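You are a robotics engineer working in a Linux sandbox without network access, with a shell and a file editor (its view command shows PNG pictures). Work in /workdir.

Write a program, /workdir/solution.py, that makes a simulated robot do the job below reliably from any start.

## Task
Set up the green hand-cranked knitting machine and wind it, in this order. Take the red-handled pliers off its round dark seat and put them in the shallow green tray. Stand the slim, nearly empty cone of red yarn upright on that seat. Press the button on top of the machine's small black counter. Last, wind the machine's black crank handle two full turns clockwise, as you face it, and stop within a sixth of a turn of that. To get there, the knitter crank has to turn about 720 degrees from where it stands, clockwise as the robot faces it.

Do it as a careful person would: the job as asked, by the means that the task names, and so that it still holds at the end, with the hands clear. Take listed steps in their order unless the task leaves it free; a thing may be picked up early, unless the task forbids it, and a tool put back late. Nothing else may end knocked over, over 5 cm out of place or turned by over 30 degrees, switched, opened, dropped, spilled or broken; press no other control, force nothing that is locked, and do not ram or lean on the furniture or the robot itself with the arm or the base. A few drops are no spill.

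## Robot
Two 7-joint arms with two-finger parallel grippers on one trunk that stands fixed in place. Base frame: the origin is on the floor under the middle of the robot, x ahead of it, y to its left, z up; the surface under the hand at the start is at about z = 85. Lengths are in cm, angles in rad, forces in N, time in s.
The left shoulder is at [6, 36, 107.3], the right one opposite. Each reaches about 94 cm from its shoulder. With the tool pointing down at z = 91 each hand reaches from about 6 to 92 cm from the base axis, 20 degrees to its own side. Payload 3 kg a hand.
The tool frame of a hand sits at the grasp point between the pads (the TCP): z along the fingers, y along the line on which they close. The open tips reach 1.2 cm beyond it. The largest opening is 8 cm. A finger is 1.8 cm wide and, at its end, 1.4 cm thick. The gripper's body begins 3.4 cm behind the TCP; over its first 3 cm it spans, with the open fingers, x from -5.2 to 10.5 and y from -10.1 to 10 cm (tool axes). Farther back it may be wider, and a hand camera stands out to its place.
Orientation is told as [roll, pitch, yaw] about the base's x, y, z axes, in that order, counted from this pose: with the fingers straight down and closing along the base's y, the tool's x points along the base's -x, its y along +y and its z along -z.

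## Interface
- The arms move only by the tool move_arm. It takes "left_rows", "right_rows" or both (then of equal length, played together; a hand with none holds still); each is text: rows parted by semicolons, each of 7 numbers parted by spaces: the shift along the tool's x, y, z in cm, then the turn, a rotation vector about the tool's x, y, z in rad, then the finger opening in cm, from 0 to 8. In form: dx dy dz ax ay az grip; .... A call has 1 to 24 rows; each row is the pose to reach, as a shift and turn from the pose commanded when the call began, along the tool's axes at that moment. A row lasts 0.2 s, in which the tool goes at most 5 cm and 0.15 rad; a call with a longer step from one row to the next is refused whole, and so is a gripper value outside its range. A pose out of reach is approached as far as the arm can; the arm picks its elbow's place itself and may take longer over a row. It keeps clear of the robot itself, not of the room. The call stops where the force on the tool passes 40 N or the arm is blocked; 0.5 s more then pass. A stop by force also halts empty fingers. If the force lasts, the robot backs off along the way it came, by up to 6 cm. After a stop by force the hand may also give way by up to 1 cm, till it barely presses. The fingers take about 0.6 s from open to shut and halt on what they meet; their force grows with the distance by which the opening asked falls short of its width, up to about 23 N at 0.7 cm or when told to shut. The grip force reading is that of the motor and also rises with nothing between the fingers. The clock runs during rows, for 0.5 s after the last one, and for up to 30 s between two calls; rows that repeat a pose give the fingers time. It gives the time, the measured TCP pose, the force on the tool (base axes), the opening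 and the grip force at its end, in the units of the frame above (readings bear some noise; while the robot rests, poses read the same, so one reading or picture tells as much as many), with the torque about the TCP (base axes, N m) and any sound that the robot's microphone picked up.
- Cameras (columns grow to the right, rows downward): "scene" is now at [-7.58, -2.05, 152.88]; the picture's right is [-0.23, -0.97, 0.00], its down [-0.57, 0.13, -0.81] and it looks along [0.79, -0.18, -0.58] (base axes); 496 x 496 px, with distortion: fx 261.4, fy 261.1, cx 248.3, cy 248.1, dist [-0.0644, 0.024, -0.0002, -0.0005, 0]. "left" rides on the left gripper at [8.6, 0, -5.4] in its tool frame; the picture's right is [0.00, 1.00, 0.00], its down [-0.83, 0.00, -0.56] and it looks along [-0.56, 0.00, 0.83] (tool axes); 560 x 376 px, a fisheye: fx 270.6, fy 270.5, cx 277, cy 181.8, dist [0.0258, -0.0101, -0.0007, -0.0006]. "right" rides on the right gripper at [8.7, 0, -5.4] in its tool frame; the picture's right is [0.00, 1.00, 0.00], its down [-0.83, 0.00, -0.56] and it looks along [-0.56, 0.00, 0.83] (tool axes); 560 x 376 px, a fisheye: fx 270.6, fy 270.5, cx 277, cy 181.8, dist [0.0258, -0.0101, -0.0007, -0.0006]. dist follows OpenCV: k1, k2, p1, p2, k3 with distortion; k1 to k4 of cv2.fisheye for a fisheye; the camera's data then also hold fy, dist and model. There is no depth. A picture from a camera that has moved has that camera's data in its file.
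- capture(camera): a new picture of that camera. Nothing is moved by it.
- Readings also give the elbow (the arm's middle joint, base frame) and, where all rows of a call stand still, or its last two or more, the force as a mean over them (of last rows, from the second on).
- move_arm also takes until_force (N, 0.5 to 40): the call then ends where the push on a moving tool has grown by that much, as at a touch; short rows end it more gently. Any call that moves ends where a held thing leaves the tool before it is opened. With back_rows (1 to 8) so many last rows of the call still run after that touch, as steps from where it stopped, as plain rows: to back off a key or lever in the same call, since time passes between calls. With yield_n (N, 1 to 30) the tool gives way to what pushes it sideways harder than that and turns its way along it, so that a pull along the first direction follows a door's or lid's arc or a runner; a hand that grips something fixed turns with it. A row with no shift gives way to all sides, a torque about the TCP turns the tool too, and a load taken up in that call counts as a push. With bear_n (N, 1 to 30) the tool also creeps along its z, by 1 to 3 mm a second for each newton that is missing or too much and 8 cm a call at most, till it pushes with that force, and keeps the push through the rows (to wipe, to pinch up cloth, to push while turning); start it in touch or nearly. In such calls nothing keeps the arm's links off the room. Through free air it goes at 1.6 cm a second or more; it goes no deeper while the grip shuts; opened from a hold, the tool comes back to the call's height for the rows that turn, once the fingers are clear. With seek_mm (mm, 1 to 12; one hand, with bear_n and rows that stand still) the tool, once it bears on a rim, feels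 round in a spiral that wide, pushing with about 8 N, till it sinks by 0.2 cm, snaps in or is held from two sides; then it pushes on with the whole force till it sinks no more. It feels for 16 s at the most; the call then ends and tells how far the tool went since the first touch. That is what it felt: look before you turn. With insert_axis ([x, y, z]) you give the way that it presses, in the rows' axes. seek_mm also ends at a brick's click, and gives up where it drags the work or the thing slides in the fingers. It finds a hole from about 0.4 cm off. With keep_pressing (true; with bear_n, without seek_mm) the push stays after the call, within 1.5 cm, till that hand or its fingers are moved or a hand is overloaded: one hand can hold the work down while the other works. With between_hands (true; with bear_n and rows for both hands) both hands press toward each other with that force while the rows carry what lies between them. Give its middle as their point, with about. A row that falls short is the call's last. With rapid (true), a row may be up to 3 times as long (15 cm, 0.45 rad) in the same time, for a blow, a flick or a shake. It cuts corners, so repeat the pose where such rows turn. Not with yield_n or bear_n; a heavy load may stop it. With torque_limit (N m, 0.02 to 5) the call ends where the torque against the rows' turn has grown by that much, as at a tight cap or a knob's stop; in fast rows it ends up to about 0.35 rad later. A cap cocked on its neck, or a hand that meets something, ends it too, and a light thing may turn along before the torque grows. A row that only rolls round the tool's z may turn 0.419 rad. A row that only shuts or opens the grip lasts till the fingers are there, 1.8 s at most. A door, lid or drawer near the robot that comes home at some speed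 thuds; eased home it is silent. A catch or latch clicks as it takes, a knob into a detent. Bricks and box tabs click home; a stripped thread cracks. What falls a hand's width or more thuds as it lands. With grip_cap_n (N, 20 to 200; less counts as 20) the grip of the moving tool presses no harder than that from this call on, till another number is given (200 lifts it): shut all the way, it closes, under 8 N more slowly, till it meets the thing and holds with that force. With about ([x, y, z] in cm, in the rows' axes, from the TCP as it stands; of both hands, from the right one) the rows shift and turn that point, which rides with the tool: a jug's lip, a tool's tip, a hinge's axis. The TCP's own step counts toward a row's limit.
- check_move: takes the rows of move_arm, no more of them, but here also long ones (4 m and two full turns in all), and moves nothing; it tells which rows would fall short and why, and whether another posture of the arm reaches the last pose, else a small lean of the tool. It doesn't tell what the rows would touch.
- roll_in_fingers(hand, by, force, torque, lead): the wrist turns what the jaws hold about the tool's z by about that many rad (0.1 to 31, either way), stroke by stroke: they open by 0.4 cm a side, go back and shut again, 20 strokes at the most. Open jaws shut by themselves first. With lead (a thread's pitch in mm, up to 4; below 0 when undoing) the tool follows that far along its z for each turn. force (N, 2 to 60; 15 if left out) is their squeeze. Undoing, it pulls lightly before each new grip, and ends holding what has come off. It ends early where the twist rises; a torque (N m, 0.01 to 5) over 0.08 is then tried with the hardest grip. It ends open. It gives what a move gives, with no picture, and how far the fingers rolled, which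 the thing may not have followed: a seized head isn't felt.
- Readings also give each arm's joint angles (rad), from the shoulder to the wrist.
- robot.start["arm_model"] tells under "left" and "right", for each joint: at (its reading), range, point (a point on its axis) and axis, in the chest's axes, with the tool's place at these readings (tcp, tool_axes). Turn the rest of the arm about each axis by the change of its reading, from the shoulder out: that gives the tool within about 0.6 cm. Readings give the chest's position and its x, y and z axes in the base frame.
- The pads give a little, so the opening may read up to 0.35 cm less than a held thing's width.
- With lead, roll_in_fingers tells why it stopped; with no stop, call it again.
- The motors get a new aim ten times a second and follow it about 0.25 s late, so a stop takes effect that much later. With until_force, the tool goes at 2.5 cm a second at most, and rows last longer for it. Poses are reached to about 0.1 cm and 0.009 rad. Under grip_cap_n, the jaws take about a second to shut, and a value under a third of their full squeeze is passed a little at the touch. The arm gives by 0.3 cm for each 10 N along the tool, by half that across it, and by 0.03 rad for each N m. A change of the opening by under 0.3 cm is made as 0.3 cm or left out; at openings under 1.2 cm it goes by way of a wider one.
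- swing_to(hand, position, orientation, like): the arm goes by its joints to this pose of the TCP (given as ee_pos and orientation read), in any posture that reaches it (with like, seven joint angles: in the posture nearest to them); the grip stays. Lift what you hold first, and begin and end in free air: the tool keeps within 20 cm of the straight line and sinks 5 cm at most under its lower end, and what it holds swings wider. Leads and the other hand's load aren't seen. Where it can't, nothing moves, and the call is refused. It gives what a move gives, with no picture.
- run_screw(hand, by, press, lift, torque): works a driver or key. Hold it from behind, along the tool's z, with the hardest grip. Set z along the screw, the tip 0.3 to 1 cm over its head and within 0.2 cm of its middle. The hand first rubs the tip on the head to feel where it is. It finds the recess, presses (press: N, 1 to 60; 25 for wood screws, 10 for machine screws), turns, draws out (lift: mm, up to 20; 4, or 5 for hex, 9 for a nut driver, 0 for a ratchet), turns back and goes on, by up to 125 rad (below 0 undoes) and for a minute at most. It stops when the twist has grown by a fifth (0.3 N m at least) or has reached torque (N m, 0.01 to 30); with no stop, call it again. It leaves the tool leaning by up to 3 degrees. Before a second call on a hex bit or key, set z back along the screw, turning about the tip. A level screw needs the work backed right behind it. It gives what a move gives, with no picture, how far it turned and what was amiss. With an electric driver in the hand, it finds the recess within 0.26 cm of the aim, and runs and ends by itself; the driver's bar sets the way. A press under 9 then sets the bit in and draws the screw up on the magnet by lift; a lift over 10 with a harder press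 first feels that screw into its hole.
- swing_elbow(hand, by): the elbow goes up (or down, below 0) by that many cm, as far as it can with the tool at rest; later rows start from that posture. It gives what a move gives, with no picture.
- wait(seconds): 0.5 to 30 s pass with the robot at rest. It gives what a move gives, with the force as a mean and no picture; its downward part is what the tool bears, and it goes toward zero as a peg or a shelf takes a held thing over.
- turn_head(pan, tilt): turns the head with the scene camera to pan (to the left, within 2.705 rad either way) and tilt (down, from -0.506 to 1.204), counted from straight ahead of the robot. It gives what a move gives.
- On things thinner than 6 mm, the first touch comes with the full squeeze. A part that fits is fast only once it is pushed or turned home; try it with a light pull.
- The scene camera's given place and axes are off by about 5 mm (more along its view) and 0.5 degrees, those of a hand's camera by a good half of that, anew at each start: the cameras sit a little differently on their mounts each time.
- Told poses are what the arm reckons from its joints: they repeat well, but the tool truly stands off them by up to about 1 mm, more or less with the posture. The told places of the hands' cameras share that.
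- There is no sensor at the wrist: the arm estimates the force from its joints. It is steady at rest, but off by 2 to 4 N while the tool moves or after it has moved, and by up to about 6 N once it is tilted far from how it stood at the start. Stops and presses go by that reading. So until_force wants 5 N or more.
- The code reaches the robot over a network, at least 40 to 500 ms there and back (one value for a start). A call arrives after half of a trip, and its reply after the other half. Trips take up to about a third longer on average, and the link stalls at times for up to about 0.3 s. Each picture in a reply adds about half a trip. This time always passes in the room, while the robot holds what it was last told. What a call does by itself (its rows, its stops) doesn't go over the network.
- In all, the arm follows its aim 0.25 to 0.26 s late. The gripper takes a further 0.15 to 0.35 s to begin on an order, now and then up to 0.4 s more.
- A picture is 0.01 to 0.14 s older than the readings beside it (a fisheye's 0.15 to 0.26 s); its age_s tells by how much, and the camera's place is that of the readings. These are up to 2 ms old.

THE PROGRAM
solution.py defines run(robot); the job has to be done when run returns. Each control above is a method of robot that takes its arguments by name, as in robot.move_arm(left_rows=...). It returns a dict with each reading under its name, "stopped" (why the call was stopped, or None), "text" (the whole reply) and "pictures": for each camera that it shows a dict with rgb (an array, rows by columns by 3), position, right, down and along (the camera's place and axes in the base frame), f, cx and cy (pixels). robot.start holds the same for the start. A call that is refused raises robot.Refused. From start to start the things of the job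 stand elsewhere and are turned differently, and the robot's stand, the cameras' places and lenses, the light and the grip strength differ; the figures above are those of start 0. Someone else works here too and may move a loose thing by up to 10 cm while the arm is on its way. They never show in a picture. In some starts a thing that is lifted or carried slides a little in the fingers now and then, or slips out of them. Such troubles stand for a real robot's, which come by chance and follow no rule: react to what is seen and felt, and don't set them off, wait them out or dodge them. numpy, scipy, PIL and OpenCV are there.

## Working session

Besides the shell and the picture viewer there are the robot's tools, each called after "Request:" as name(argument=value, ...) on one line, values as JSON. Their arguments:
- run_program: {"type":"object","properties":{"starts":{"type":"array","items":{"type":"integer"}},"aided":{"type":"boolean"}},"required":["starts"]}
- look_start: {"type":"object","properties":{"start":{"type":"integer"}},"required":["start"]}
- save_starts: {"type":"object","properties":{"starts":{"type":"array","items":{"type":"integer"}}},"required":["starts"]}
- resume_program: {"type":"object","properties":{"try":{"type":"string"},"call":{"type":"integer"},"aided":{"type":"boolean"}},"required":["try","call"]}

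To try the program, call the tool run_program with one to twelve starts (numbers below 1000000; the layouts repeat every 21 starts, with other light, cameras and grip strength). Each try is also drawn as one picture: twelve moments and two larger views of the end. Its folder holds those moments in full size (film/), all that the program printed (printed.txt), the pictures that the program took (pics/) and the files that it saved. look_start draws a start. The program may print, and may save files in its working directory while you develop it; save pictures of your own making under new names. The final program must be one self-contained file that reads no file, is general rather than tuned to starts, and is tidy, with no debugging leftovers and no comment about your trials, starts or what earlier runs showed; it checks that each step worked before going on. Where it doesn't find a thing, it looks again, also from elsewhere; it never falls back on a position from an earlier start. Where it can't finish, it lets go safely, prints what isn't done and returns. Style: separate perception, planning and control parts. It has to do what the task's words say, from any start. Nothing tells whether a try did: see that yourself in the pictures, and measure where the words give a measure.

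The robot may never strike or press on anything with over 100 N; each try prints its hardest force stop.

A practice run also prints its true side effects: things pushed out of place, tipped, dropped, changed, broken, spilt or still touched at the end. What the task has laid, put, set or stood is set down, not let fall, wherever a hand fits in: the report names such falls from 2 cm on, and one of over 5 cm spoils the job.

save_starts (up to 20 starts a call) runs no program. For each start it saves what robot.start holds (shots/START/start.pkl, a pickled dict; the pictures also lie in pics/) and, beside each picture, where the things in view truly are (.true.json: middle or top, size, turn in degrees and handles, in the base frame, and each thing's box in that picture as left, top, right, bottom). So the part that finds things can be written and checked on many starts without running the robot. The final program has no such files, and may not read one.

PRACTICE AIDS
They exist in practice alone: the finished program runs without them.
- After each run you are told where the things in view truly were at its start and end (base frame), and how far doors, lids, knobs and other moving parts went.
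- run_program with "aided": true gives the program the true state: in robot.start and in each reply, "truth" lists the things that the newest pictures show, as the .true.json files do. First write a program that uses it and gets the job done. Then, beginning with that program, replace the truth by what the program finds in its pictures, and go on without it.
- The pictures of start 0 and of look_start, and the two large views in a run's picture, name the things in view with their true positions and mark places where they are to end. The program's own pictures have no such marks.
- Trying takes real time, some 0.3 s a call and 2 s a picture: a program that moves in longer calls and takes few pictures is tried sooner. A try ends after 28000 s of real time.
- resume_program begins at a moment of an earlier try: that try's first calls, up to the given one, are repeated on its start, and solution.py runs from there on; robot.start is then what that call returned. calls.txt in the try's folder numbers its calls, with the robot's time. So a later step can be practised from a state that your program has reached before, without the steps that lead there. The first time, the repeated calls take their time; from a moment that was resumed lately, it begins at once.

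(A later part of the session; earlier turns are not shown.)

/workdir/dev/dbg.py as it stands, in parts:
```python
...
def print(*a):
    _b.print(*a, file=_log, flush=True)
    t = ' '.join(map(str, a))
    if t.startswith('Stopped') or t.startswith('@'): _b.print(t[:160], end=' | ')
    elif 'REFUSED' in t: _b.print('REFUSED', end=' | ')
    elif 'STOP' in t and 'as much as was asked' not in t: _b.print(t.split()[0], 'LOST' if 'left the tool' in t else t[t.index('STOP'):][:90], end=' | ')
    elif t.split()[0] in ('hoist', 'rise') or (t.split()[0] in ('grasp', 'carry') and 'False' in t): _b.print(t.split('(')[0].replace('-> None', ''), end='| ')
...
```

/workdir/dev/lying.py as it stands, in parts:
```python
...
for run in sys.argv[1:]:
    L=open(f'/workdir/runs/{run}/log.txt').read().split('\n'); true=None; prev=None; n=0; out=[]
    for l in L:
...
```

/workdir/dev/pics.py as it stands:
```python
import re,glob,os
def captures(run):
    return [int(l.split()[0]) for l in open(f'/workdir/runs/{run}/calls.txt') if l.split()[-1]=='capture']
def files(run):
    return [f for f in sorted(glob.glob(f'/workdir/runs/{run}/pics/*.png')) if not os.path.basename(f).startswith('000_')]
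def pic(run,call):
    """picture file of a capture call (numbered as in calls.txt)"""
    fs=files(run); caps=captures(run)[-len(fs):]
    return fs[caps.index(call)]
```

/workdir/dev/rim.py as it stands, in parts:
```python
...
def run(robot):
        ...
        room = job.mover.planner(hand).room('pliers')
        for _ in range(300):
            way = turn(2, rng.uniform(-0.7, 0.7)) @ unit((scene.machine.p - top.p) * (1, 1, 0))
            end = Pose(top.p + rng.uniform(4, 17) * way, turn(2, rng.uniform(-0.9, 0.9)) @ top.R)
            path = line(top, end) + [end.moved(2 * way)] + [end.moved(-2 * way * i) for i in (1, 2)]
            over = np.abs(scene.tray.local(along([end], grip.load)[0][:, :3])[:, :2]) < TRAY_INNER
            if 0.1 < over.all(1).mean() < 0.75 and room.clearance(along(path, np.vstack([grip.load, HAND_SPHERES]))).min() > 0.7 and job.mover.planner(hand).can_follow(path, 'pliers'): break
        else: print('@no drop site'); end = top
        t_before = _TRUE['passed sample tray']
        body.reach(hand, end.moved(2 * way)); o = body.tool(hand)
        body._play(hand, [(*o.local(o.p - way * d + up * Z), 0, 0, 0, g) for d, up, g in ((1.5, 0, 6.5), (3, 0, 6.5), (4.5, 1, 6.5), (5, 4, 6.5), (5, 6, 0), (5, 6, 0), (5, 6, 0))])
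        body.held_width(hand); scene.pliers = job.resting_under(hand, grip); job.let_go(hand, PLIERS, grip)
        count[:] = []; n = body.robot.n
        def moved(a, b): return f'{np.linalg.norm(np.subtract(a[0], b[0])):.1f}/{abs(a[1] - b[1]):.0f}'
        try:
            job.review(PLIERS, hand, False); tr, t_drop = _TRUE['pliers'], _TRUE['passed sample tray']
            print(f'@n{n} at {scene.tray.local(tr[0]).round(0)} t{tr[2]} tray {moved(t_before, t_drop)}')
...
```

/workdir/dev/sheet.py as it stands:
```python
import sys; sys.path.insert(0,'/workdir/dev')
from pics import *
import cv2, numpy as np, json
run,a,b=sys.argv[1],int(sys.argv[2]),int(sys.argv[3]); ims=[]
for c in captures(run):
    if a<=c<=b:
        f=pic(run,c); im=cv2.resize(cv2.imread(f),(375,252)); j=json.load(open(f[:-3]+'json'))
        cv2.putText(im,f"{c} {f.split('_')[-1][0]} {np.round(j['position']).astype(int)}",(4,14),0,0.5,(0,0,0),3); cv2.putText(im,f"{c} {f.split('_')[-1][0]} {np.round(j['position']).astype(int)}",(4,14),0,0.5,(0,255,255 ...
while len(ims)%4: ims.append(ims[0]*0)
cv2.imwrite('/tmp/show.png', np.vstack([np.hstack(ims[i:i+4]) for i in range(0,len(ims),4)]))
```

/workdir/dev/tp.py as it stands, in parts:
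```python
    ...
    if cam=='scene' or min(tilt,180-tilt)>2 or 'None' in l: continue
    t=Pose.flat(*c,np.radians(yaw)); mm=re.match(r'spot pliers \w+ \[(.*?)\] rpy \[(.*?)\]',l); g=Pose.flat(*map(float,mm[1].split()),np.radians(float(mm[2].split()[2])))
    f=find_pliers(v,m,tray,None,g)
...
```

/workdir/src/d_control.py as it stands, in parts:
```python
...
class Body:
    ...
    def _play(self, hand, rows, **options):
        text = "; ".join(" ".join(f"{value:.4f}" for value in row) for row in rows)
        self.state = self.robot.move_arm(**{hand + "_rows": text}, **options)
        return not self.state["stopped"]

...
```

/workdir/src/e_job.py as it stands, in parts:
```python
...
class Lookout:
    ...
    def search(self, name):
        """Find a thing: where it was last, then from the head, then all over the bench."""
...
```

```bash
cd /workdir && cat > dev/story.sh <<'EOF'
#!/bin/bash
# story.sh RUN FROM TO : truth, plans, gaps
python3 - "$@" <<'P'
import sys,re
run,a,b=sys.argv[1],int(sys.argv[2]),int(sys.argv[3]); n=0; gap=None
for l in open(f'/workdir/runs/{run}/log.txt'):
    l=l.rstrip(); m=re.match(r'\s+#(\d+) (\w+)',l)
    if m: n=int(m[1])
    if not a<=n<=b: continue
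    if m:
        if m[2]=='move_arm':
            g=re.search(r'gap=([\d.]+)/([\d.]+)',l)
            if float(g[2])>5 or 'STOP' in l: print(re.sub(r' t=[\d.]+| F=\[.*?\]| move_arm','',l).replace('stopped in row','row').replace('the force on the tool changed by as much as was asked','touch').strip()[:125])
    elif l.strip().startswith('true'): print(f'  #{n}',l.strip().replace('passed sample ',''))
    elif l.startswith(('go','@','grasp','carry','land_','hoist','rise')) or (l.startswith('spot pliers') and ('True' in l or 'None' in l)): print(re.sub(r' \([\d.]+s\)','',l)[:110])
P
EOF
chmod +x dev/story.sh; dev/story.sh 031_start20 60 210; cat /tmp/pl7.txt
```

```text
#62 l n=2 p=[60.3, 13.81, 86.85] o=[0.0, 0.104, -0.545] gap=4.82/25.0
grasp left pliers  -> True
#63 l n=3 p=[60.27, 13.77, 91.68] o=[0.0, 0.105, -0.546] gap=4.82/25.3
#64 l n=7 p=[69.36, 9.97, 91.81] o=[0.003, 0.103, -1.286] gap=4.82/24.7
#65 l n=7 p=[64.82, 11.95, 97.75] o=[0.005, 0.108, -1.286] gap=0.0/21.0
#66 l n=6 p=[65.05, 11.33, 109.72] o=[0.005, 0.108, -1.286] gap=0.0/20.5
  #68 true pliers [67.3, 10.8, 88.5] -72.0 29
  #68 true tray [59.6, 15.1, 86.7] -4.0 0
spot pliers True [67.79 10.89 88.59] rpy [ 24. -17. -73.] spread 0.01
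@n67 at [-8.  4.  4.] t29 tray 0.1/0
go S6 ([67.3, 10.8, 88.5], -72.0, 29)
spot pliers True [67.89 10.84 88.59] rpy [ 24. -17. -73.] spread 0.00
#83 r n=18 p=[69.76, 4.93, 90.57] o=[0.004, 0.0, -1.267] gap=2.55/16.9
#84 r n=2 p=[69.76, 4.93, 90.57] o=[0.004, 0.0, -1.267] gap=2.52/26.6
grasp right pliers  -> True
#85 r n=22 p=[55.46, -4.25, 95.47] o=[-0.359, 0.272, -0.672] gap=2.55/27.0
#86 r n=9 p=[55.45, -4.35, 91.22] o=[-0.363, 0.277, -0.668] gap=2.53/27.0 STOP row 6 (right hand): touch; the commanded pose 
#87 r n=24 p=[55.44, -4.3, 90.62] o=[-0.363, 0.279, -0.667] gap=2.53/26.4 STOP row 6 (right hand): touch; the commanded pose 
#88 r n=24 p=[55.44, -4.31, 90.6] o=[-0.356, 0.276, -0.663] gap=2.53/26.1 STOP row 3 (right hand): touch; the commanded pose 
  #92 true pliers [49.7, -0.9, 88.7] -35.0 26
  #92 true tray [48.6, 5.5, 86.7] -28.0 0
spot pliers True [50.3  -0.53 88.89] rpy [-30. -10. -36.] spread 0.00
go S6 ([49.7, -0.9, 88.7], -35.0, 26)
spot pliers True [50.28 -0.27 88.89] rpy [-30. -10. -36.] spread 0.00
spot pliers False None spread 0.00
grasp left pliers  -> False
spot pliers True [50.18 -0.27 88.89] rpy [-30. -10. -36.] spread 0.02
go C0~4 ([49.7, -0.9, 88.7], -35.0, 26)
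spot pliers True [49.88 -0.39 88.89] rpy [-30. -10. -36.] spread 0.03
spot pliers True [50.28 -0.59 88.89] rpy [-30. -10. -36.] spread 0.01
#117 l n=2 p=[50.46, -0.65, 88.07] o=[-0.002, -0.162, -0.625] gap=2.84/26.8
grasp left pliers  -> True
  #121 true pliers [49.4, -1.3, 88.8] -30.0 31
  #121 true tray [50.7, 7.1, 86.7] -36.0 0
spot pliers True [49.74 -0.92 88.24] rpy [-25. -10. -30.] spread 0.01
go S7 ([49.4, -1.3, 88.8], -30.0, 31)
spot pliers True [49.71 -0.92 88.24] rpy [-25. -10. -30.] spread 0.00
#133 l n=18 p=[55.24, -4.17, 89.7] o=[0.056, 0.0, -0.53] gap=2.52/17.6
#134 l n=2 p=[55.23, -4.16, 89.69] o=[0.058, 0.0, -0.534] gap=2.46/25.9
grasp left pliers  -> True
#135 l n=24 p=[66.13, 11.42, 94.65] o=[0.365, 0.14, -0.778] gap=0.0/20.5 STOP row 24 (left hand): the held thing left the too
#136 l n=6 p=[65.14, 9.32, 106.19] o=[0.365, 0.138, -0.778] gap=0.0/20.4
  #138 true pliers [67.1, 18.4, 87.6] -62.0 168
  #138 true tray [66.4, 21.2, 86.7] -70.0 0
spot pliers True [66.43 17.81 87.2 ] rpy [  1. -10. -61.] spread 0.01
go S-0~6 ([67.1, 18.4, 87.6], -62.0, 168)
spot pliers True [66.44 17.54 87.2 ] rpy [  1. -10. -62.] spread 0.02
spot pliers True [66.57 17.43 87.2 ] rpy [  1. -10. -62.] spread 0.03
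#149 l n=10 p=[66.42, 17.7, 87.67] o=[-0.108, 0.004, -0.881] gap=5.19/10.3
#150 l n=2 p=[66.48, 17.65, 87.66] o=[-0.108, 0.003, -0.883] gap=5.01/26.9
grasp left pliers  -> True
#151 l n=24 p=[66.46, 17.72, 97.09] o=[-0.106, 0.0, -0.881] gap=4.02/0.0 STOP row 10 (left hand): the held thing left the too
#153 l n=6 p=[66.95, 18.15, 109.06] o=[-0.107, 0.002, -0.882] gap=0.0/19.8
  #155 true pliers [67.0, 17.8, 87.7] -60.0 168
  #155 true tray [66.1, 21.0, 86.7] -71.0 0
spot pliers True [66.33 17.   87.43] rpy [ -5. -10. -60.] spread 0.01
go S6 ([67.0, 17.8, 87.7], -60.0, 168)
spot pliers False None spread 0.01
grasp left pliers  -> False
spot pliers False None spread 0.01
spot pliers True [66.33 17.15 87.43] rpy [ -5. -10. -60.] spread 0.01
go C0~4 ([67.0, 17.8, 87.7], -60.0, 168)
spot pliers True [66.51 16.64 87.43] rpy [ -5. -10. -61.] spread 0.01
spot pliers True [66.51 16.71 87.43] rpy [ -5. -10. -61.] spread 0.03
#180 l n=2 p=[66.57, 16.61, 87.43] o=[-0.002, -0.283, -1.06] gap=4.79/25.3
grasp left pliers  -> True
#181 l n=6 p=[66.59, 16.6, 96.19] o=[-0.002, -0.283, -1.057] gap=4.8/25.1
#182 l n=6 p=[67.01, 20.49, 95.39] o=[0.007, -0.105, -0.763] gap=4.8/25.5
  #183 true pliers [67.0, 21.6, 95.8] -43.0 178
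  #183 true tray [66.0, 20.9, 86.7] -71.0 0
#184 l n=8 p=[66.96, 20.54, 87.67] o=[-0.003, -0.108, -0.756] gap=4.8/25.4
#185 l n=12 p=[67.04, 20.52, 86.72] o=[-0.002, -0.107, -0.756] gap=4.8/25.0 STOP row 8 (left hand): touch; the commanded pose
#186 l n=7 p=[67.03, 20.53, 86.73] o=[-0.004, -0.107, -0.756] gap=4.8/25.4 STOP row 3 (left hand): touch; the commanded pose 
land_pliers left  -> True
carry left pliers  -> True
  #190 true pliers [67.0, 21.5, 86.2] -43.0 179
  #190 true tray [66.2, 20.9, 86.7] -71.0 0
spot pliers True [66.53 20.63 86.2 ] rpy [  0.   0. -43.] spread 0.00
@ok S6 S6 C0~4 S7 S-0~6 S6 C0~4 t179 tray 8.8/67
spot pliers True [66.52 20.72 86.2 ] rpy [  0.   0. -43.] spread 0.01
spot pliers True [66.52 20.62 86.2 ] rpy [  0.   0. -43.] spread 0.01
#203 l n=11 p=[66.51, 20.6, 86.94] o=[0.002, -0.21, -0.754] gap=4.89/12.9
#204 l n=2 p=[66.51, 20.6, 86.94] o=[0.002, -0.21, -0.754] gap=4.84/26.7
grasp left pliers  -> True
#205 l n=3 p=[66.54, 20.64, 91.88] o=[0.002, -0.21, -0.754] gap=4.84/25.7
#206 l n=4 p=[72.86, 18.05, 91.78] o=[0.004, -0.208, -0.475] gap=4.82/25.4
#207 l n=7 p=[68.23, 19.94, 97.79] o=[0.0, -0.208, -0.475] gap=0.0/21.0
#208 l n=6 p=[67.12, 20.45, 109.65] o=[0.0, -0.206, -0.475] gap=0.0/21.2
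  #210 true pliers [71.2, 18.9, 88.0] -28.0 165
  #210 true tray [66.2, 20.7, 86.7] -71.0 0
0: pliers l x-0.1 h5.1 n15 (1s) | cone r x0.0 h6.1 n31 (2s) |
1: drag l; pliers l x0.5 h5.1 n15 (1s) | cone l x0.0 h4.1 n19 (1s) |
2: pliers l x0.3 h5.1 n28 (1s) | cone l x0.0 h4.1 n13 (1s) |
3: drag l; pliers l x0.5 h5.1 n16 (1s) | cone l x0.0 h4.1 n21 (1s) |
4: pliers r x0.2 h5.1 n22 (1s) | cone r x0.0 h4.1 n30 (4s) |
5: pliers r x0.3 h5.1 n28 (1s) | cone l x0.0 h4.1 n11 (1s) |
6: pliers l x0.3 h5.1 n20 (2s) | cone l x0.0 h4.1 n11 (1s) |
7: pliers r x0.2 h5.1 n21 (1s) | cone r x0.0 h4.1 n16 (1s) |
8: pliers r x0.2 h5.1 n21 (1s) | cone r x0.0 h4.1 n17 (1s) |
9: pliers l x0.2 h5.1 n25 (2s) | cone l x0.0 h4.1 n19 (3s) |
10: pliers l x0.5 h5.1 n22 (1s) | cone l x0.0 h4.1 n19 (1s) |
11: pliers l x0.3 h5.1 n28 (1s) | cone l x0.0 h4.1 n14 (1s) |
12: pliers l x0.3 h5.1 n30 (1s) | cone l x0.0 h4.1 n13 (1s) |
13: pliers l x0.1 h5.1 n22 (1s) | cone l x0.0 h4.1 n21 (1s) |
14: pliers r x0.1 h5.1 n22 (2s) | cone l x0.0 h4.1 n14 (1s) |
15: pliers l x0.5 h5.1 n24 (1s) | cone l x0.0 h4.1 n23 (1s) |
16: drag l; pliers l x0.5 h5.1 n27 (1s) | cone l x0.0 h4.1 n16 (1s) |
17: pliers l x0.3 h5.1 n25 (1s) | cone l x0.0 h4.1 n21 (1s) |
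18: drag l; pliers l x-0.2 h5.1 n23 (1s) | cone l x0.0 h4.1 n13 (1s) |
19: pliers r x0.3 h5.1 n27 (1s) | cone r x0.0 h4.1 n27 (2s) |
20: drag l; pliers l x0.1 h5.1 n12 (1s) | cone l x0.0 h4.1 n20 (1s) |
```

```bash
cd /workdir && dev/story.sh 031_start8 52 262 | grep -v -E "^spot pliers True" | cut -c1-118; echo ======; dev/story.sh 031_start16 36 168 | cut -c1-118
```

```text
  #53 true pliers [48.9, -4.5, 88.2] -59.0 16
  #53 true tray [43.5, 0.1, 86.7] -52.0 0
@n52 at [-7. -1.  3.] t16 tray 0.2/0
go S7 ([48.9, -4.5, 88.2], -59.0, 16)
#66 l n=12 p=[51.95, -8.04, 89.71] o=[0.003, -0.002, 2.109] gap=7.99/0.1 STOP row 10 (left hand): touch; the commanded
grasp left pliers  -> False
go S7 ([48.9, -4.5, 88.2], -59.0, 16)
#79 l n=18 p=[52.52, -9.34, 90.26] o=[0.0, -0.004, 2.107] gap=2.48/17.8
#80 l n=2 p=[52.52, -9.34, 90.25] o=[0.0, -0.004, 2.107] gap=2.48/22.6
grasp left pliers  -> True
#81 l n=23 p=[52.48, -9.33, 94.93] o=[-0.002, 0.0, 2.105] gap=1.49/0.1 STOP row 5 (left hand): the held thing left the
#83 l n=6 p=[52.49, -9.28, 106.93] o=[-0.002, -0.002, 2.107] gap=0.0/17.5
  #85 true pliers [49.0, -5.1, 88.3] -58.0 16
  #85 true tray [43.4, -0.2, 86.7] -52.0 0
go C-3~12 ([49.0, -5.1, 88.3], -58.0, 16)
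#100 r n=5 p=[46.31, -3.32, 87.19] o=[-0.004, 0.333, 2.11] gap=1.45/8.6
#101 r n=2 p=[46.31, -3.31, 87.19] o=[-0.003, 0.333, 2.101] gap=1.35/23.0
grasp right pliers  -> True
#102 r n=12 p=[46.25, -3.3, 97.39] o=[-0.005, 0.333, 2.103] gap=0.0/18.1 STOP row 8 (right hand): the held thing left 
carry right pliers  -> False
#103 r n=6 p=[45.22, -1.61, 108.97] o=[-0.005, 0.333, 2.101] gap=0.0/17.9
  #105 true pliers [47.5, -5.4, 88.2] -67.0 15
  #105 true tray [43.6, -0.3, 86.7] -53.0 0
go S7 ([47.5, -5.4, 88.2], -67.0, 15)
#121 l n=18 p=[50.77, -11.17, 89.87] o=[-0.056, -0.005, -1.169] gap=2.48/22.0
#122 l n=2 p=[50.77, -11.17, 89.87] o=[-0.056, -0.005, -1.169] gap=2.48/22.4
grasp left pliers  -> True
#123 l n=24 p=[63.56, 2.92, 94.79] o=[-0.082, 0.238, -0.573] gap=2.48/21.3
#124 l n=3 p=[65.59, 5.05, 94.8] o=[-0.082, 0.278, -0.478] gap=2.48/21.3
#125 l n=8 p=[65.62, 5.06, 90.23] o=[-0.08, 0.279, -0.478] gap=2.48/21.7 STOP row 6 (left hand): touch; the commanded 
#126 l n=24 p=[65.66, 5.03, 89.88] o=[-0.082, 0.281, -0.478] gap=2.48/21.7 STOP row 5 (left hand): touch; the commande
#127 l n=24 p=[65.66, 5.05, 89.75] o=[-0.084, 0.283, -0.48] gap=2.48/21.8 STOP row 3 (left hand): touch; the commanded
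  #131 true pliers [58.5, 7.0, 85.8] -44.0 1
  #131 true tray [47.1, 4.6, 86.7] -43.0 0
go S6 ([58.5, 7.0, 85.8], -44.0, 1)
#142 l n=18 p=[62.96, 3.73, 86.48] o=[0.002, -0.002, 2.355] gap=2.41/13.8
#143 l n=2 p=[62.96, 3.73, 86.48] o=[0.002, -0.002, 2.355] gap=2.41/22.7
grasp left pliers  -> True
#144 l n=7 p=[69.88, 4.67, 86.41] o=[0.002, -0.007, 2.698] gap=2.41/22.0
  #148 true pliers [64.6, 6.2, 85.8] -24.0 1
go C0 ([64.6, 6.2, 85.8], -24.0, 1)
#159 l n=11 p=[65.53, 6.6, 86.49] o=[-0.004, 0.314, -0.427] gap=4.82/14.7
#160 l n=2 p=[65.53, 6.61, 86.49] o=[-0.004, 0.314, -0.427] gap=4.82/22.4
grasp left pliers  -> True
#161 l n=4 p=[65.57, 6.61, 91.69] o=[-0.005, 0.314, -0.427] gap=4.82/22.9
#162 l n=10 p=[57.2, 5.43, 91.76] o=[0.002, 0.312, -0.581] gap=0.0/17.1 STOP row 5 (left hand): the held thing left th
carry left pliers  -> False
#163 l n=6 p=[58.71, 4.42, 103.43] o=[0.002, 0.314, -0.58] gap=0.0/17.5
  #165 true pliers [60.2, 5.1, 85.8] -36.0 1
  #165 true tray [45.2, 2.4, 86.7] -48.0 0
go C0 ([60.2, 5.1, 85.8], -36.0, 1)
#180 l n=2 p=[61.14, 5.35, 86.51] o=[-0.002, 0.209, -0.639] gap=4.82/22.2
grasp left pliers  -> True
#181 l n=4 p=[61.16, 5.37, 91.68] o=[-0.002, 0.209, -0.639] gap=4.82/21.6
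#182 l n=8 p=[46.36, 2.51, 91.65] o=[0.0, 0.213, -0.372] gap=4.82/21.6
  #183 true pliers [45.6, 2.0, 90.9] -21.0 1
#184 l n=4 p=[46.42, 2.51, 87.75] o=[0.004, 0.205, -0.363] gap=4.82/21.9
#185 l n=12 p=[46.49, 2.46, 86.95] o=[-0.009, 0.208, -0.365] gap=4.82/21.5 STOP row 6 (left hand): touch; the commande
#186 l n=8 p=[46.48, 2.45, 86.92] o=[-0.004, 0.208, -0.365] gap=4.82/21.6 STOP row 3 (left hand): touch; the commanded
land_pliers left  -> True
carry left pliers  -> True
  #190 true pliers [45.7, 2.0, 86.2] -20.0 1
@ok S7 S7 C-3~12 S7 S6 C0 C0 t1 tray 2.9/4
#208 r n=2 p=[46.62, 2.66, 86.89] o=[-0.005, 0.108, -0.355] gap=4.79/21.5
grasp right pliers  -> True
#209 r n=3 p=[46.65, 2.61, 91.78] o=[-0.006, 0.106, -0.354] gap=4.79/21.3
#210 r n=6 p=[55.67, -1.95, 91.73] o=[-0.002, 0.112, -0.518] gap=4.79/21.5
#211 r n=7 p=[51.14, 0.32, 97.74] o=[0.0, 0.11, -0.516] gap=0.0/18.2
#212 r n=6 p=[51.73, -0.0, 109.71] o=[0.0, 0.108, -0.516] gap=0.0/18.3
  #214 true pliers [54.0, -1.9, 89.2] -28.0 22
  #214 true tray [45.3, 2.7, 86.7] -48.0 0
@n213 at [-9. -3.  4.] t22 tray 0.3/0
go S6 ([54.0, -1.9, 89.2], -28.0, 22)
spot pliers False None spread 0.03
grasp right pliers  -> False
go S7 ([54.0, -1.9, 89.2], -28.0, 22)
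spot pliers False None spread 0.00
grasp right pliers  -> False
go C-3~12 ([54.0, -1.9, 89.2], -28.0, 22)
#245 r n=5 p=[50.75, -1.77, 87.47] o=[-0.003, 0.356, 2.658] gap=1.42/6.1
#246 r n=2 p=[50.77, -1.85, 87.44] o=[-0.003, 0.358, 2.651] gap=1.39/22.6
grasp right pliers  -> True
#247 r n=12 p=[50.73, -1.88, 104.53] o=[-0.002, 0.354, 2.653] gap=1.39/23.1
#248 r n=6 p=[42.59, 2.37, 103.31] o=[0.0, -0.002, 2.78] gap=1.39/23.1
  #249 true pliers [46.2, 2.1, 103.8] -24.0 7
  #249 true tray [45.4, 2.4, 86.7] -49.0 0
#250 r n=16 p=[42.56, 2.2, 87.56] o=[0.0, 0.0, 2.78] gap=1.39/23.4
#251 r n=12 p=[42.68, 2.16, 86.58] o=[0.002, 0.0, 2.78] gap=1.39/22.4 STOP row 8 (right hand): touch; the commanded po
#252 r n=7 p=[42.65, 2.19, 86.58] o=[0.002, 0.0, 2.78] gap=1.39/23.2 STOP row 3 (right hand): touch; the commanded pos
land_pliers right  -> True
carry right pliers  -> True
  #256 true pliers [46.3, 2.1, 86.2] -26.0 1
  #256 true tray [45.6, 2.8, 86.7] -50.0 0
@ok S6 S7 C-3~12 t1 tray 0.3/2
@no re-pick
======
#36 l n=2 p=[83.51, -0.92, 88.67] o=[0.004, 0.421, 2.351] gap=4.9/42.5
grasp left pliers  -> True
#37 l n=3 p=[83.46, -0.98, 91.68] o=[0.005, 0.419, 2.351] gap=4.9/42.4
#38 l n=24 p=[76.21, 5.84, 91.65] o=[0.0, 0.419, 2.949] gap=3.12/0.0 STOP row 7 (left hand): the held thing left the t
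carry left pliers  -> False
#40 l n=6 p=[73.85, 6.25, 103.17] o=[0.0, 0.419, 2.948] gap=0.0/31.5
  #42 true pliers [79.5, 3.7, 87.6] 150.0 6
spot pliers True [79.52  2.75 87.3 ] rpy [  0.   0. 150.] spread 0.02
go C0 ([79.5, 3.7, 87.6], 150.0, 6)
spot pliers True [79.32  2.75 87.3 ] rpy [  0.   0. 150.] spread 0.03
spot pliers True [79.41  2.72 87.3 ] rpy [  0.   0. 151.] spread 0.06
#49 l n=11 p=[79.14, 2.95, 87.98] o=[-0.004, 0.213, 2.63] gap=4.92/24.3
#50 l n=2 p=[79.13, 2.95, 87.98] o=[-0.004, 0.213, 2.63] gap=4.9/42.2
grasp left pliers  -> True
#51 l n=3 p=[79.12, 2.98, 91.61] o=[-0.004, 0.213, 2.63] gap=4.9/41.3
#52 l n=20 p=[52.58, 25.87, 91.74] o=[0.002, 0.202, -1.937] gap=4.89/41.4
  #53 true pliers [51.8, 26.1, 91.3] -111.0 5
#54 l n=5 p=[52.55, 25.88, 87.7] o=[-0.002, 0.209, -1.932] gap=4.89/41.5
#55 l n=12 p=[52.49, 25.9, 86.78] o=[0.0, 0.209, -1.932] gap=4.89/42.0 STOP row 8 (left hand): touch; the commanded po
#56 l n=7 p=[52.48, 25.9, 86.8] o=[-0.002, 0.209, -1.932] gap=4.89/42.1 STOP row 2 (left hand): touch; the commanded p
land_pliers left  -> True
carry left pliers  -> True
#57 l n=2 p=[52.51, 25.9, 86.82] o=[-0.002, 0.209, -1.932] gap=6.39/0.0 STOP row 1 (left hand): the force on the tool 
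  #60 true pliers [51.7, 26.1, 86.2] -111.0 1
  #60 true tray [53.6, 26.3, 86.7] 96.0 0
spot pliers True [52.25 26.17 86.2 ] rpy [   0.    0. -111.] spread 0.00
spot pliers True [52.75 26.07 86.2 ] rpy [   0.    0. -111.] spread 0.01
spot pliers True [52.75 26.1  86.2 ] rpy [   0.    0. -111.] spread 0.01
#72 l n=5 p=[52.64, 26.04, 86.91] o=[-0.002, -0.105, -1.93] gap=4.96/8.8
#73 l n=2 p=[52.65, 26.04, 86.9] o=[-0.002, -0.105, -1.932] gap=4.92/40.6
grasp left pliers  -> True
#74 l n=3 p=[52.64, 26.03, 91.76] o=[-0.001, -0.105, -1.93] gap=4.9/40.5
#75 l n=7 p=[60.59, 21.92, 91.86] o=[0.0, -0.105, -1.227] gap=4.92/41.2
#76 l n=7 p=[56.16, 24.23, 97.84] o=[0.0, -0.108, -1.227] gap=0.0/32.7
#77 l n=6 p=[56.0, 24.77, 109.82] o=[0.002, -0.108, -1.227] gap=0.0/32.5
  #79 true pliers [58.0, 22.1, 88.1] -70.0 25
  #79 true tray [53.7, 26.2, 86.7] 96.0 0
spot pliers True [58.93 22.46 86.95] rpy [  6.  -7. -70.] spread 0.02
@n78 at [-5. -4.  3.] t25 tray 0.1/0
go S7 ([58.0, 22.1, 88.1], -70.0, 25)
spot pliers True [59.13 21.83 86.95] rpy [  6.  -7. -70.] spread 0.03
#96 r n=2 p=[61.36, 15.74, 87.87] o=[0.0, 0.002, -1.225] gap=0.0/32.3
grasp right pliers  -> False
#97 r n=6 p=[61.41, 15.72, 99.83] o=[-0.004, 0.002, -1.223] gap=0.0/33.1
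  #99 true pliers [56.6, 19.1, 88.8] -76.0 20
  #99 true tray [53.2, 27.3, 86.7] 92.0 0
spot pliers True [57.5  19.35 88.33] rpy [  9. -13. -74.] spread 0.00
go S7 ([56.6, 19.1, 88.8], -76.0, 20)
spot pliers True [57.8  18.75 88.33] rpy [  9. -13. -74.] spread 0.02
#119 r n=18 p=[59.51, 12.64, 89.8] o=[-0.005, 0.003, -1.295] gap=2.5/25.3
#120 r n=2 p=[59.51, 12.65, 89.79] o=[-0.005, 0.005, -1.295] gap=2.48/42.7
grasp right pliers  -> True
#121 r n=22 p=[54.04, -3.45, 94.85] o=[-0.164, 0.218, -1.681] gap=2.48/42.5
#122 r n=9 p=[54.1, -3.51, 92.0] o=[-0.164, 0.222, -1.681] gap=1.5/0.0 STOP row 4 (right hand): the held thing left th
#123 r n=24 p=[54.09, -3.53, 87.61] o=[-0.164, 0.222, -1.679] gap=0.0/33.0 STOP row 24 (right hand): touch; the comman
#124 r n=17 p=[54.12, -3.54, 87.6] o=[-0.164, 0.222, -1.681] gap=0.0/33.2 STOP row 3 (right hand): touch; the commande
#125 r n=4 p=[54.03, -3.46, 97.62] o=[-0.164, 0.223, -1.681] gap=0.0/33.3
rise right 10 -> None
  #127 true pliers [54.0, 2.1, 85.8] -100.0 1
  #127 true tray [53.3, 27.2, 86.7] 92.0 0
spot pliers True [54.97  2.43 85.8 ] rpy [   0.    0. -100.] spread 0.01
go C0 ([54.0, 2.1, 85.8], -100.0, 1)
spot pliers True [55.16  2.34 85.8 ] rpy [   0.    0. -101.] spread 0.02
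spot pliers True [55.16  2.34 85.8 ] rpy [   0.    0. -101.] spread 0.02
#140 l n=11 p=[55.17, 2.18, 86.38] o=[0.002, 0.004, -1.754] gap=4.94/28.1
#141 l n=2 p=[55.17, 2.18, 86.38] o=[0.002, 0.004, -1.752] gap=4.94/41.9
grasp left pliers  -> True
#142 l n=4 p=[55.15, 2.21, 91.54] o=[0.0, 0.004, -1.754] gap=4.92/42.1
#143 l n=13 p=[52.06, 26.92, 91.64] o=[0.0, -0.002, -2.014] gap=4.92/41.8
  #144 true pliers [51.3, 27.1, 91.0] -114.0 1
#145 l n=5 p=[52.15, 27.12, 87.5] o=[-0.002, -0.002, -2.014] gap=4.92/42.3
#146 l n=12 p=[52.18, 26.99, 86.8] o=[0.0, -0.002, -2.019] gap=4.92/42.3 STOP row 6 (left hand): touch; the commanded 
#147 l n=8 p=[52.12, 27.07, 86.78] o=[0.0, -0.002, -2.019] gap=4.92/41.8 STOP row 3 (left hand): touch; the commanded 
land_pliers left  -> True
carry left pliers  -> True
  #151 true pliers [51.3, 27.2, 86.2] -115.0 1
  #151 true tray [53.2, 27.2, 86.7] 92.0 0
spot pliers True [51.82 27.15 86.2 ] rpy [   0.    0. -115.] spread 0.01
@ok S7 S7 C0 t1 tray 1.1/4
spot pliers True [51.79 26.82 86.2 ] rpy [   0.    0. -115.] spread 0.01
spot pliers True [51.79 26.82 86.2 ] rpy [   0.    0. -115.] spread 0.02
#164 l n=2 p=[51.77, 26.72, 86.88] o=[0.002, 0.108, 1.138] gap=4.83/40.2
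grasp left pliers  -> True
#165 l n=3 p=[51.66, 26.73, 91.78] o=[0.003, 0.11, 1.138] gap=4.83/39.9
#166 l n=7 p=[60.34, 17.87, 91.77] o=[-0.002, 0.103, 1.62] gap=4.83/39.7
#167 l n=7 p=[56.84, 21.5, 97.73] o=[-0.002, 0.107, 1.62] gap=0.0/30.6
#168 l n=6 p=[56.77, 22.06, 109.72] o=[-0.002, 0.107, 1.62] gap=0.0/30.7
```

```bash
cd /workdir && dev/story.sh 031_start6 20 75 | cut -c1-130; python3 dev/sheet.py 031_start6 44 72
```

```text
spot pliers True [79.16 -1.37 87.9 ] rpy [  0.   0. 106.] spread 0.00
#22 l n=11 p=[79.06, -1.09, 88.57] o=[-0.005, -0.208, -1.288] gap=4.9/25.2
#23 l n=2 p=[79.06, -1.09, 88.57] o=[-0.005, -0.208, -1.288] gap=4.86/39.7
grasp left pliers  -> True
#24 l n=3 p=[79.06, -1.04, 91.71] o=[-0.005, -0.208, -1.288] gap=3.89/0.0 STOP row 3 (left hand): the held thing left the too
carry left pliers  -> False
#26 l n=6 p=[78.73, 0.13, 103.58] o=[-0.005, -0.208, -1.288] gap=0.0/32.0
  #28 true pliers [79.8, -1.1, 87.9] 105.0 1
spot pliers True [79.23 -1.1  87.9 ] rpy [  0.   0. 106.] spread 0.00
go C0 ([79.8, -1.1, 87.9], 105.0, 1)
spot pliers True [79.28 -1.25 87.9 ] rpy [  0.   0. 106.] spread 0.01
spot pliers True [79.29 -1.35 87.9 ] rpy [  0.   0. 106.] spread 0.01
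#35 l n=11 p=[79.18, -1.07, 88.54] o=[-0.005, -0.211, -1.295] gap=4.9/30.3
#36 l n=2 p=[79.18, -1.07, 88.54] o=[-0.005, -0.211, -1.295] gap=4.88/40.3
grasp left pliers  -> True
#37 l n=3 p=[79.13, -1.03, 91.71] o=[-0.005, -0.211, -1.295] gap=4.88/40.7
#38 l n=20 p=[47.33, 17.12, 91.6] o=[0.003, -0.208, -2.065] gap=4.86/40.4
  #39 true pliers [48.0, 16.6, 90.9] 62.0 1
#40 l n=4 p=[47.43, 17.08, 87.73] o=[0.003, -0.208, -2.063] gap=4.86/40.2
#41 l n=12 p=[47.4, 17.07, 86.87] o=[-0.005, -0.211, -2.061] gap=4.86/40.2 STOP row 7 (left hand): touch; the commanded pose 
#42 l n=8 p=[47.42, 17.07, 86.87] o=[-0.005, -0.21, -2.061] gap=4.86/40.2 STOP row 2 (left hand): touch; the commanded pose n
land_pliers left  -> True
carry left pliers  -> True
  #46 true pliers [48.0, 16.6, 86.2] 62.0 1
spot pliers True [47.45 17.24 86.2 ] rpy [ 0.  0. 62.] spread 0.01
spot pliers True [47.25 17.04 86.2 ] rpy [ 0.  0. 62.] spread 0.00
spot pliers True [47.39 17.15 86.2 ] rpy [ 0.  0. 62.] spread 0.01
#58 l n=5 p=[47.43, 17.35, 86.83] o=[0.002, 0.007, 1.079] gap=4.88/8.5
#59 l n=2 p=[47.43, 17.35, 86.83] o=[0.002, 0.007, 1.079] gap=4.82/38.8
grasp left pliers  -> True
#60 l n=3 p=[47.44, 17.29, 91.69] o=[0.002, 0.005, 1.079] gap=4.82/38.3
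#61 l n=5 p=[57.2, 18.27, 91.81] o=[0.002, 0.005, 0.939] gap=4.82/38.9
#62 l n=7 p=[52.11, 17.77, 97.78] o=[0.0, 0.005, 0.934] gap=0.0/28.3
#63 l n=6 p=[52.19, 17.89, 109.79] o=[0.0, 0.005, 0.934] gap=0.0/28.3
  #65 true pliers [57.0, 15.9, 86.5] 69.0 49
  #65 true tray [46.1, 15.9, 86.7] 87.0 0
spot pliers False None spread 0.01
spot pliers False None spread 0.01
spot pliers False None spread 0.01
spot pliers False None spread 0.01
```

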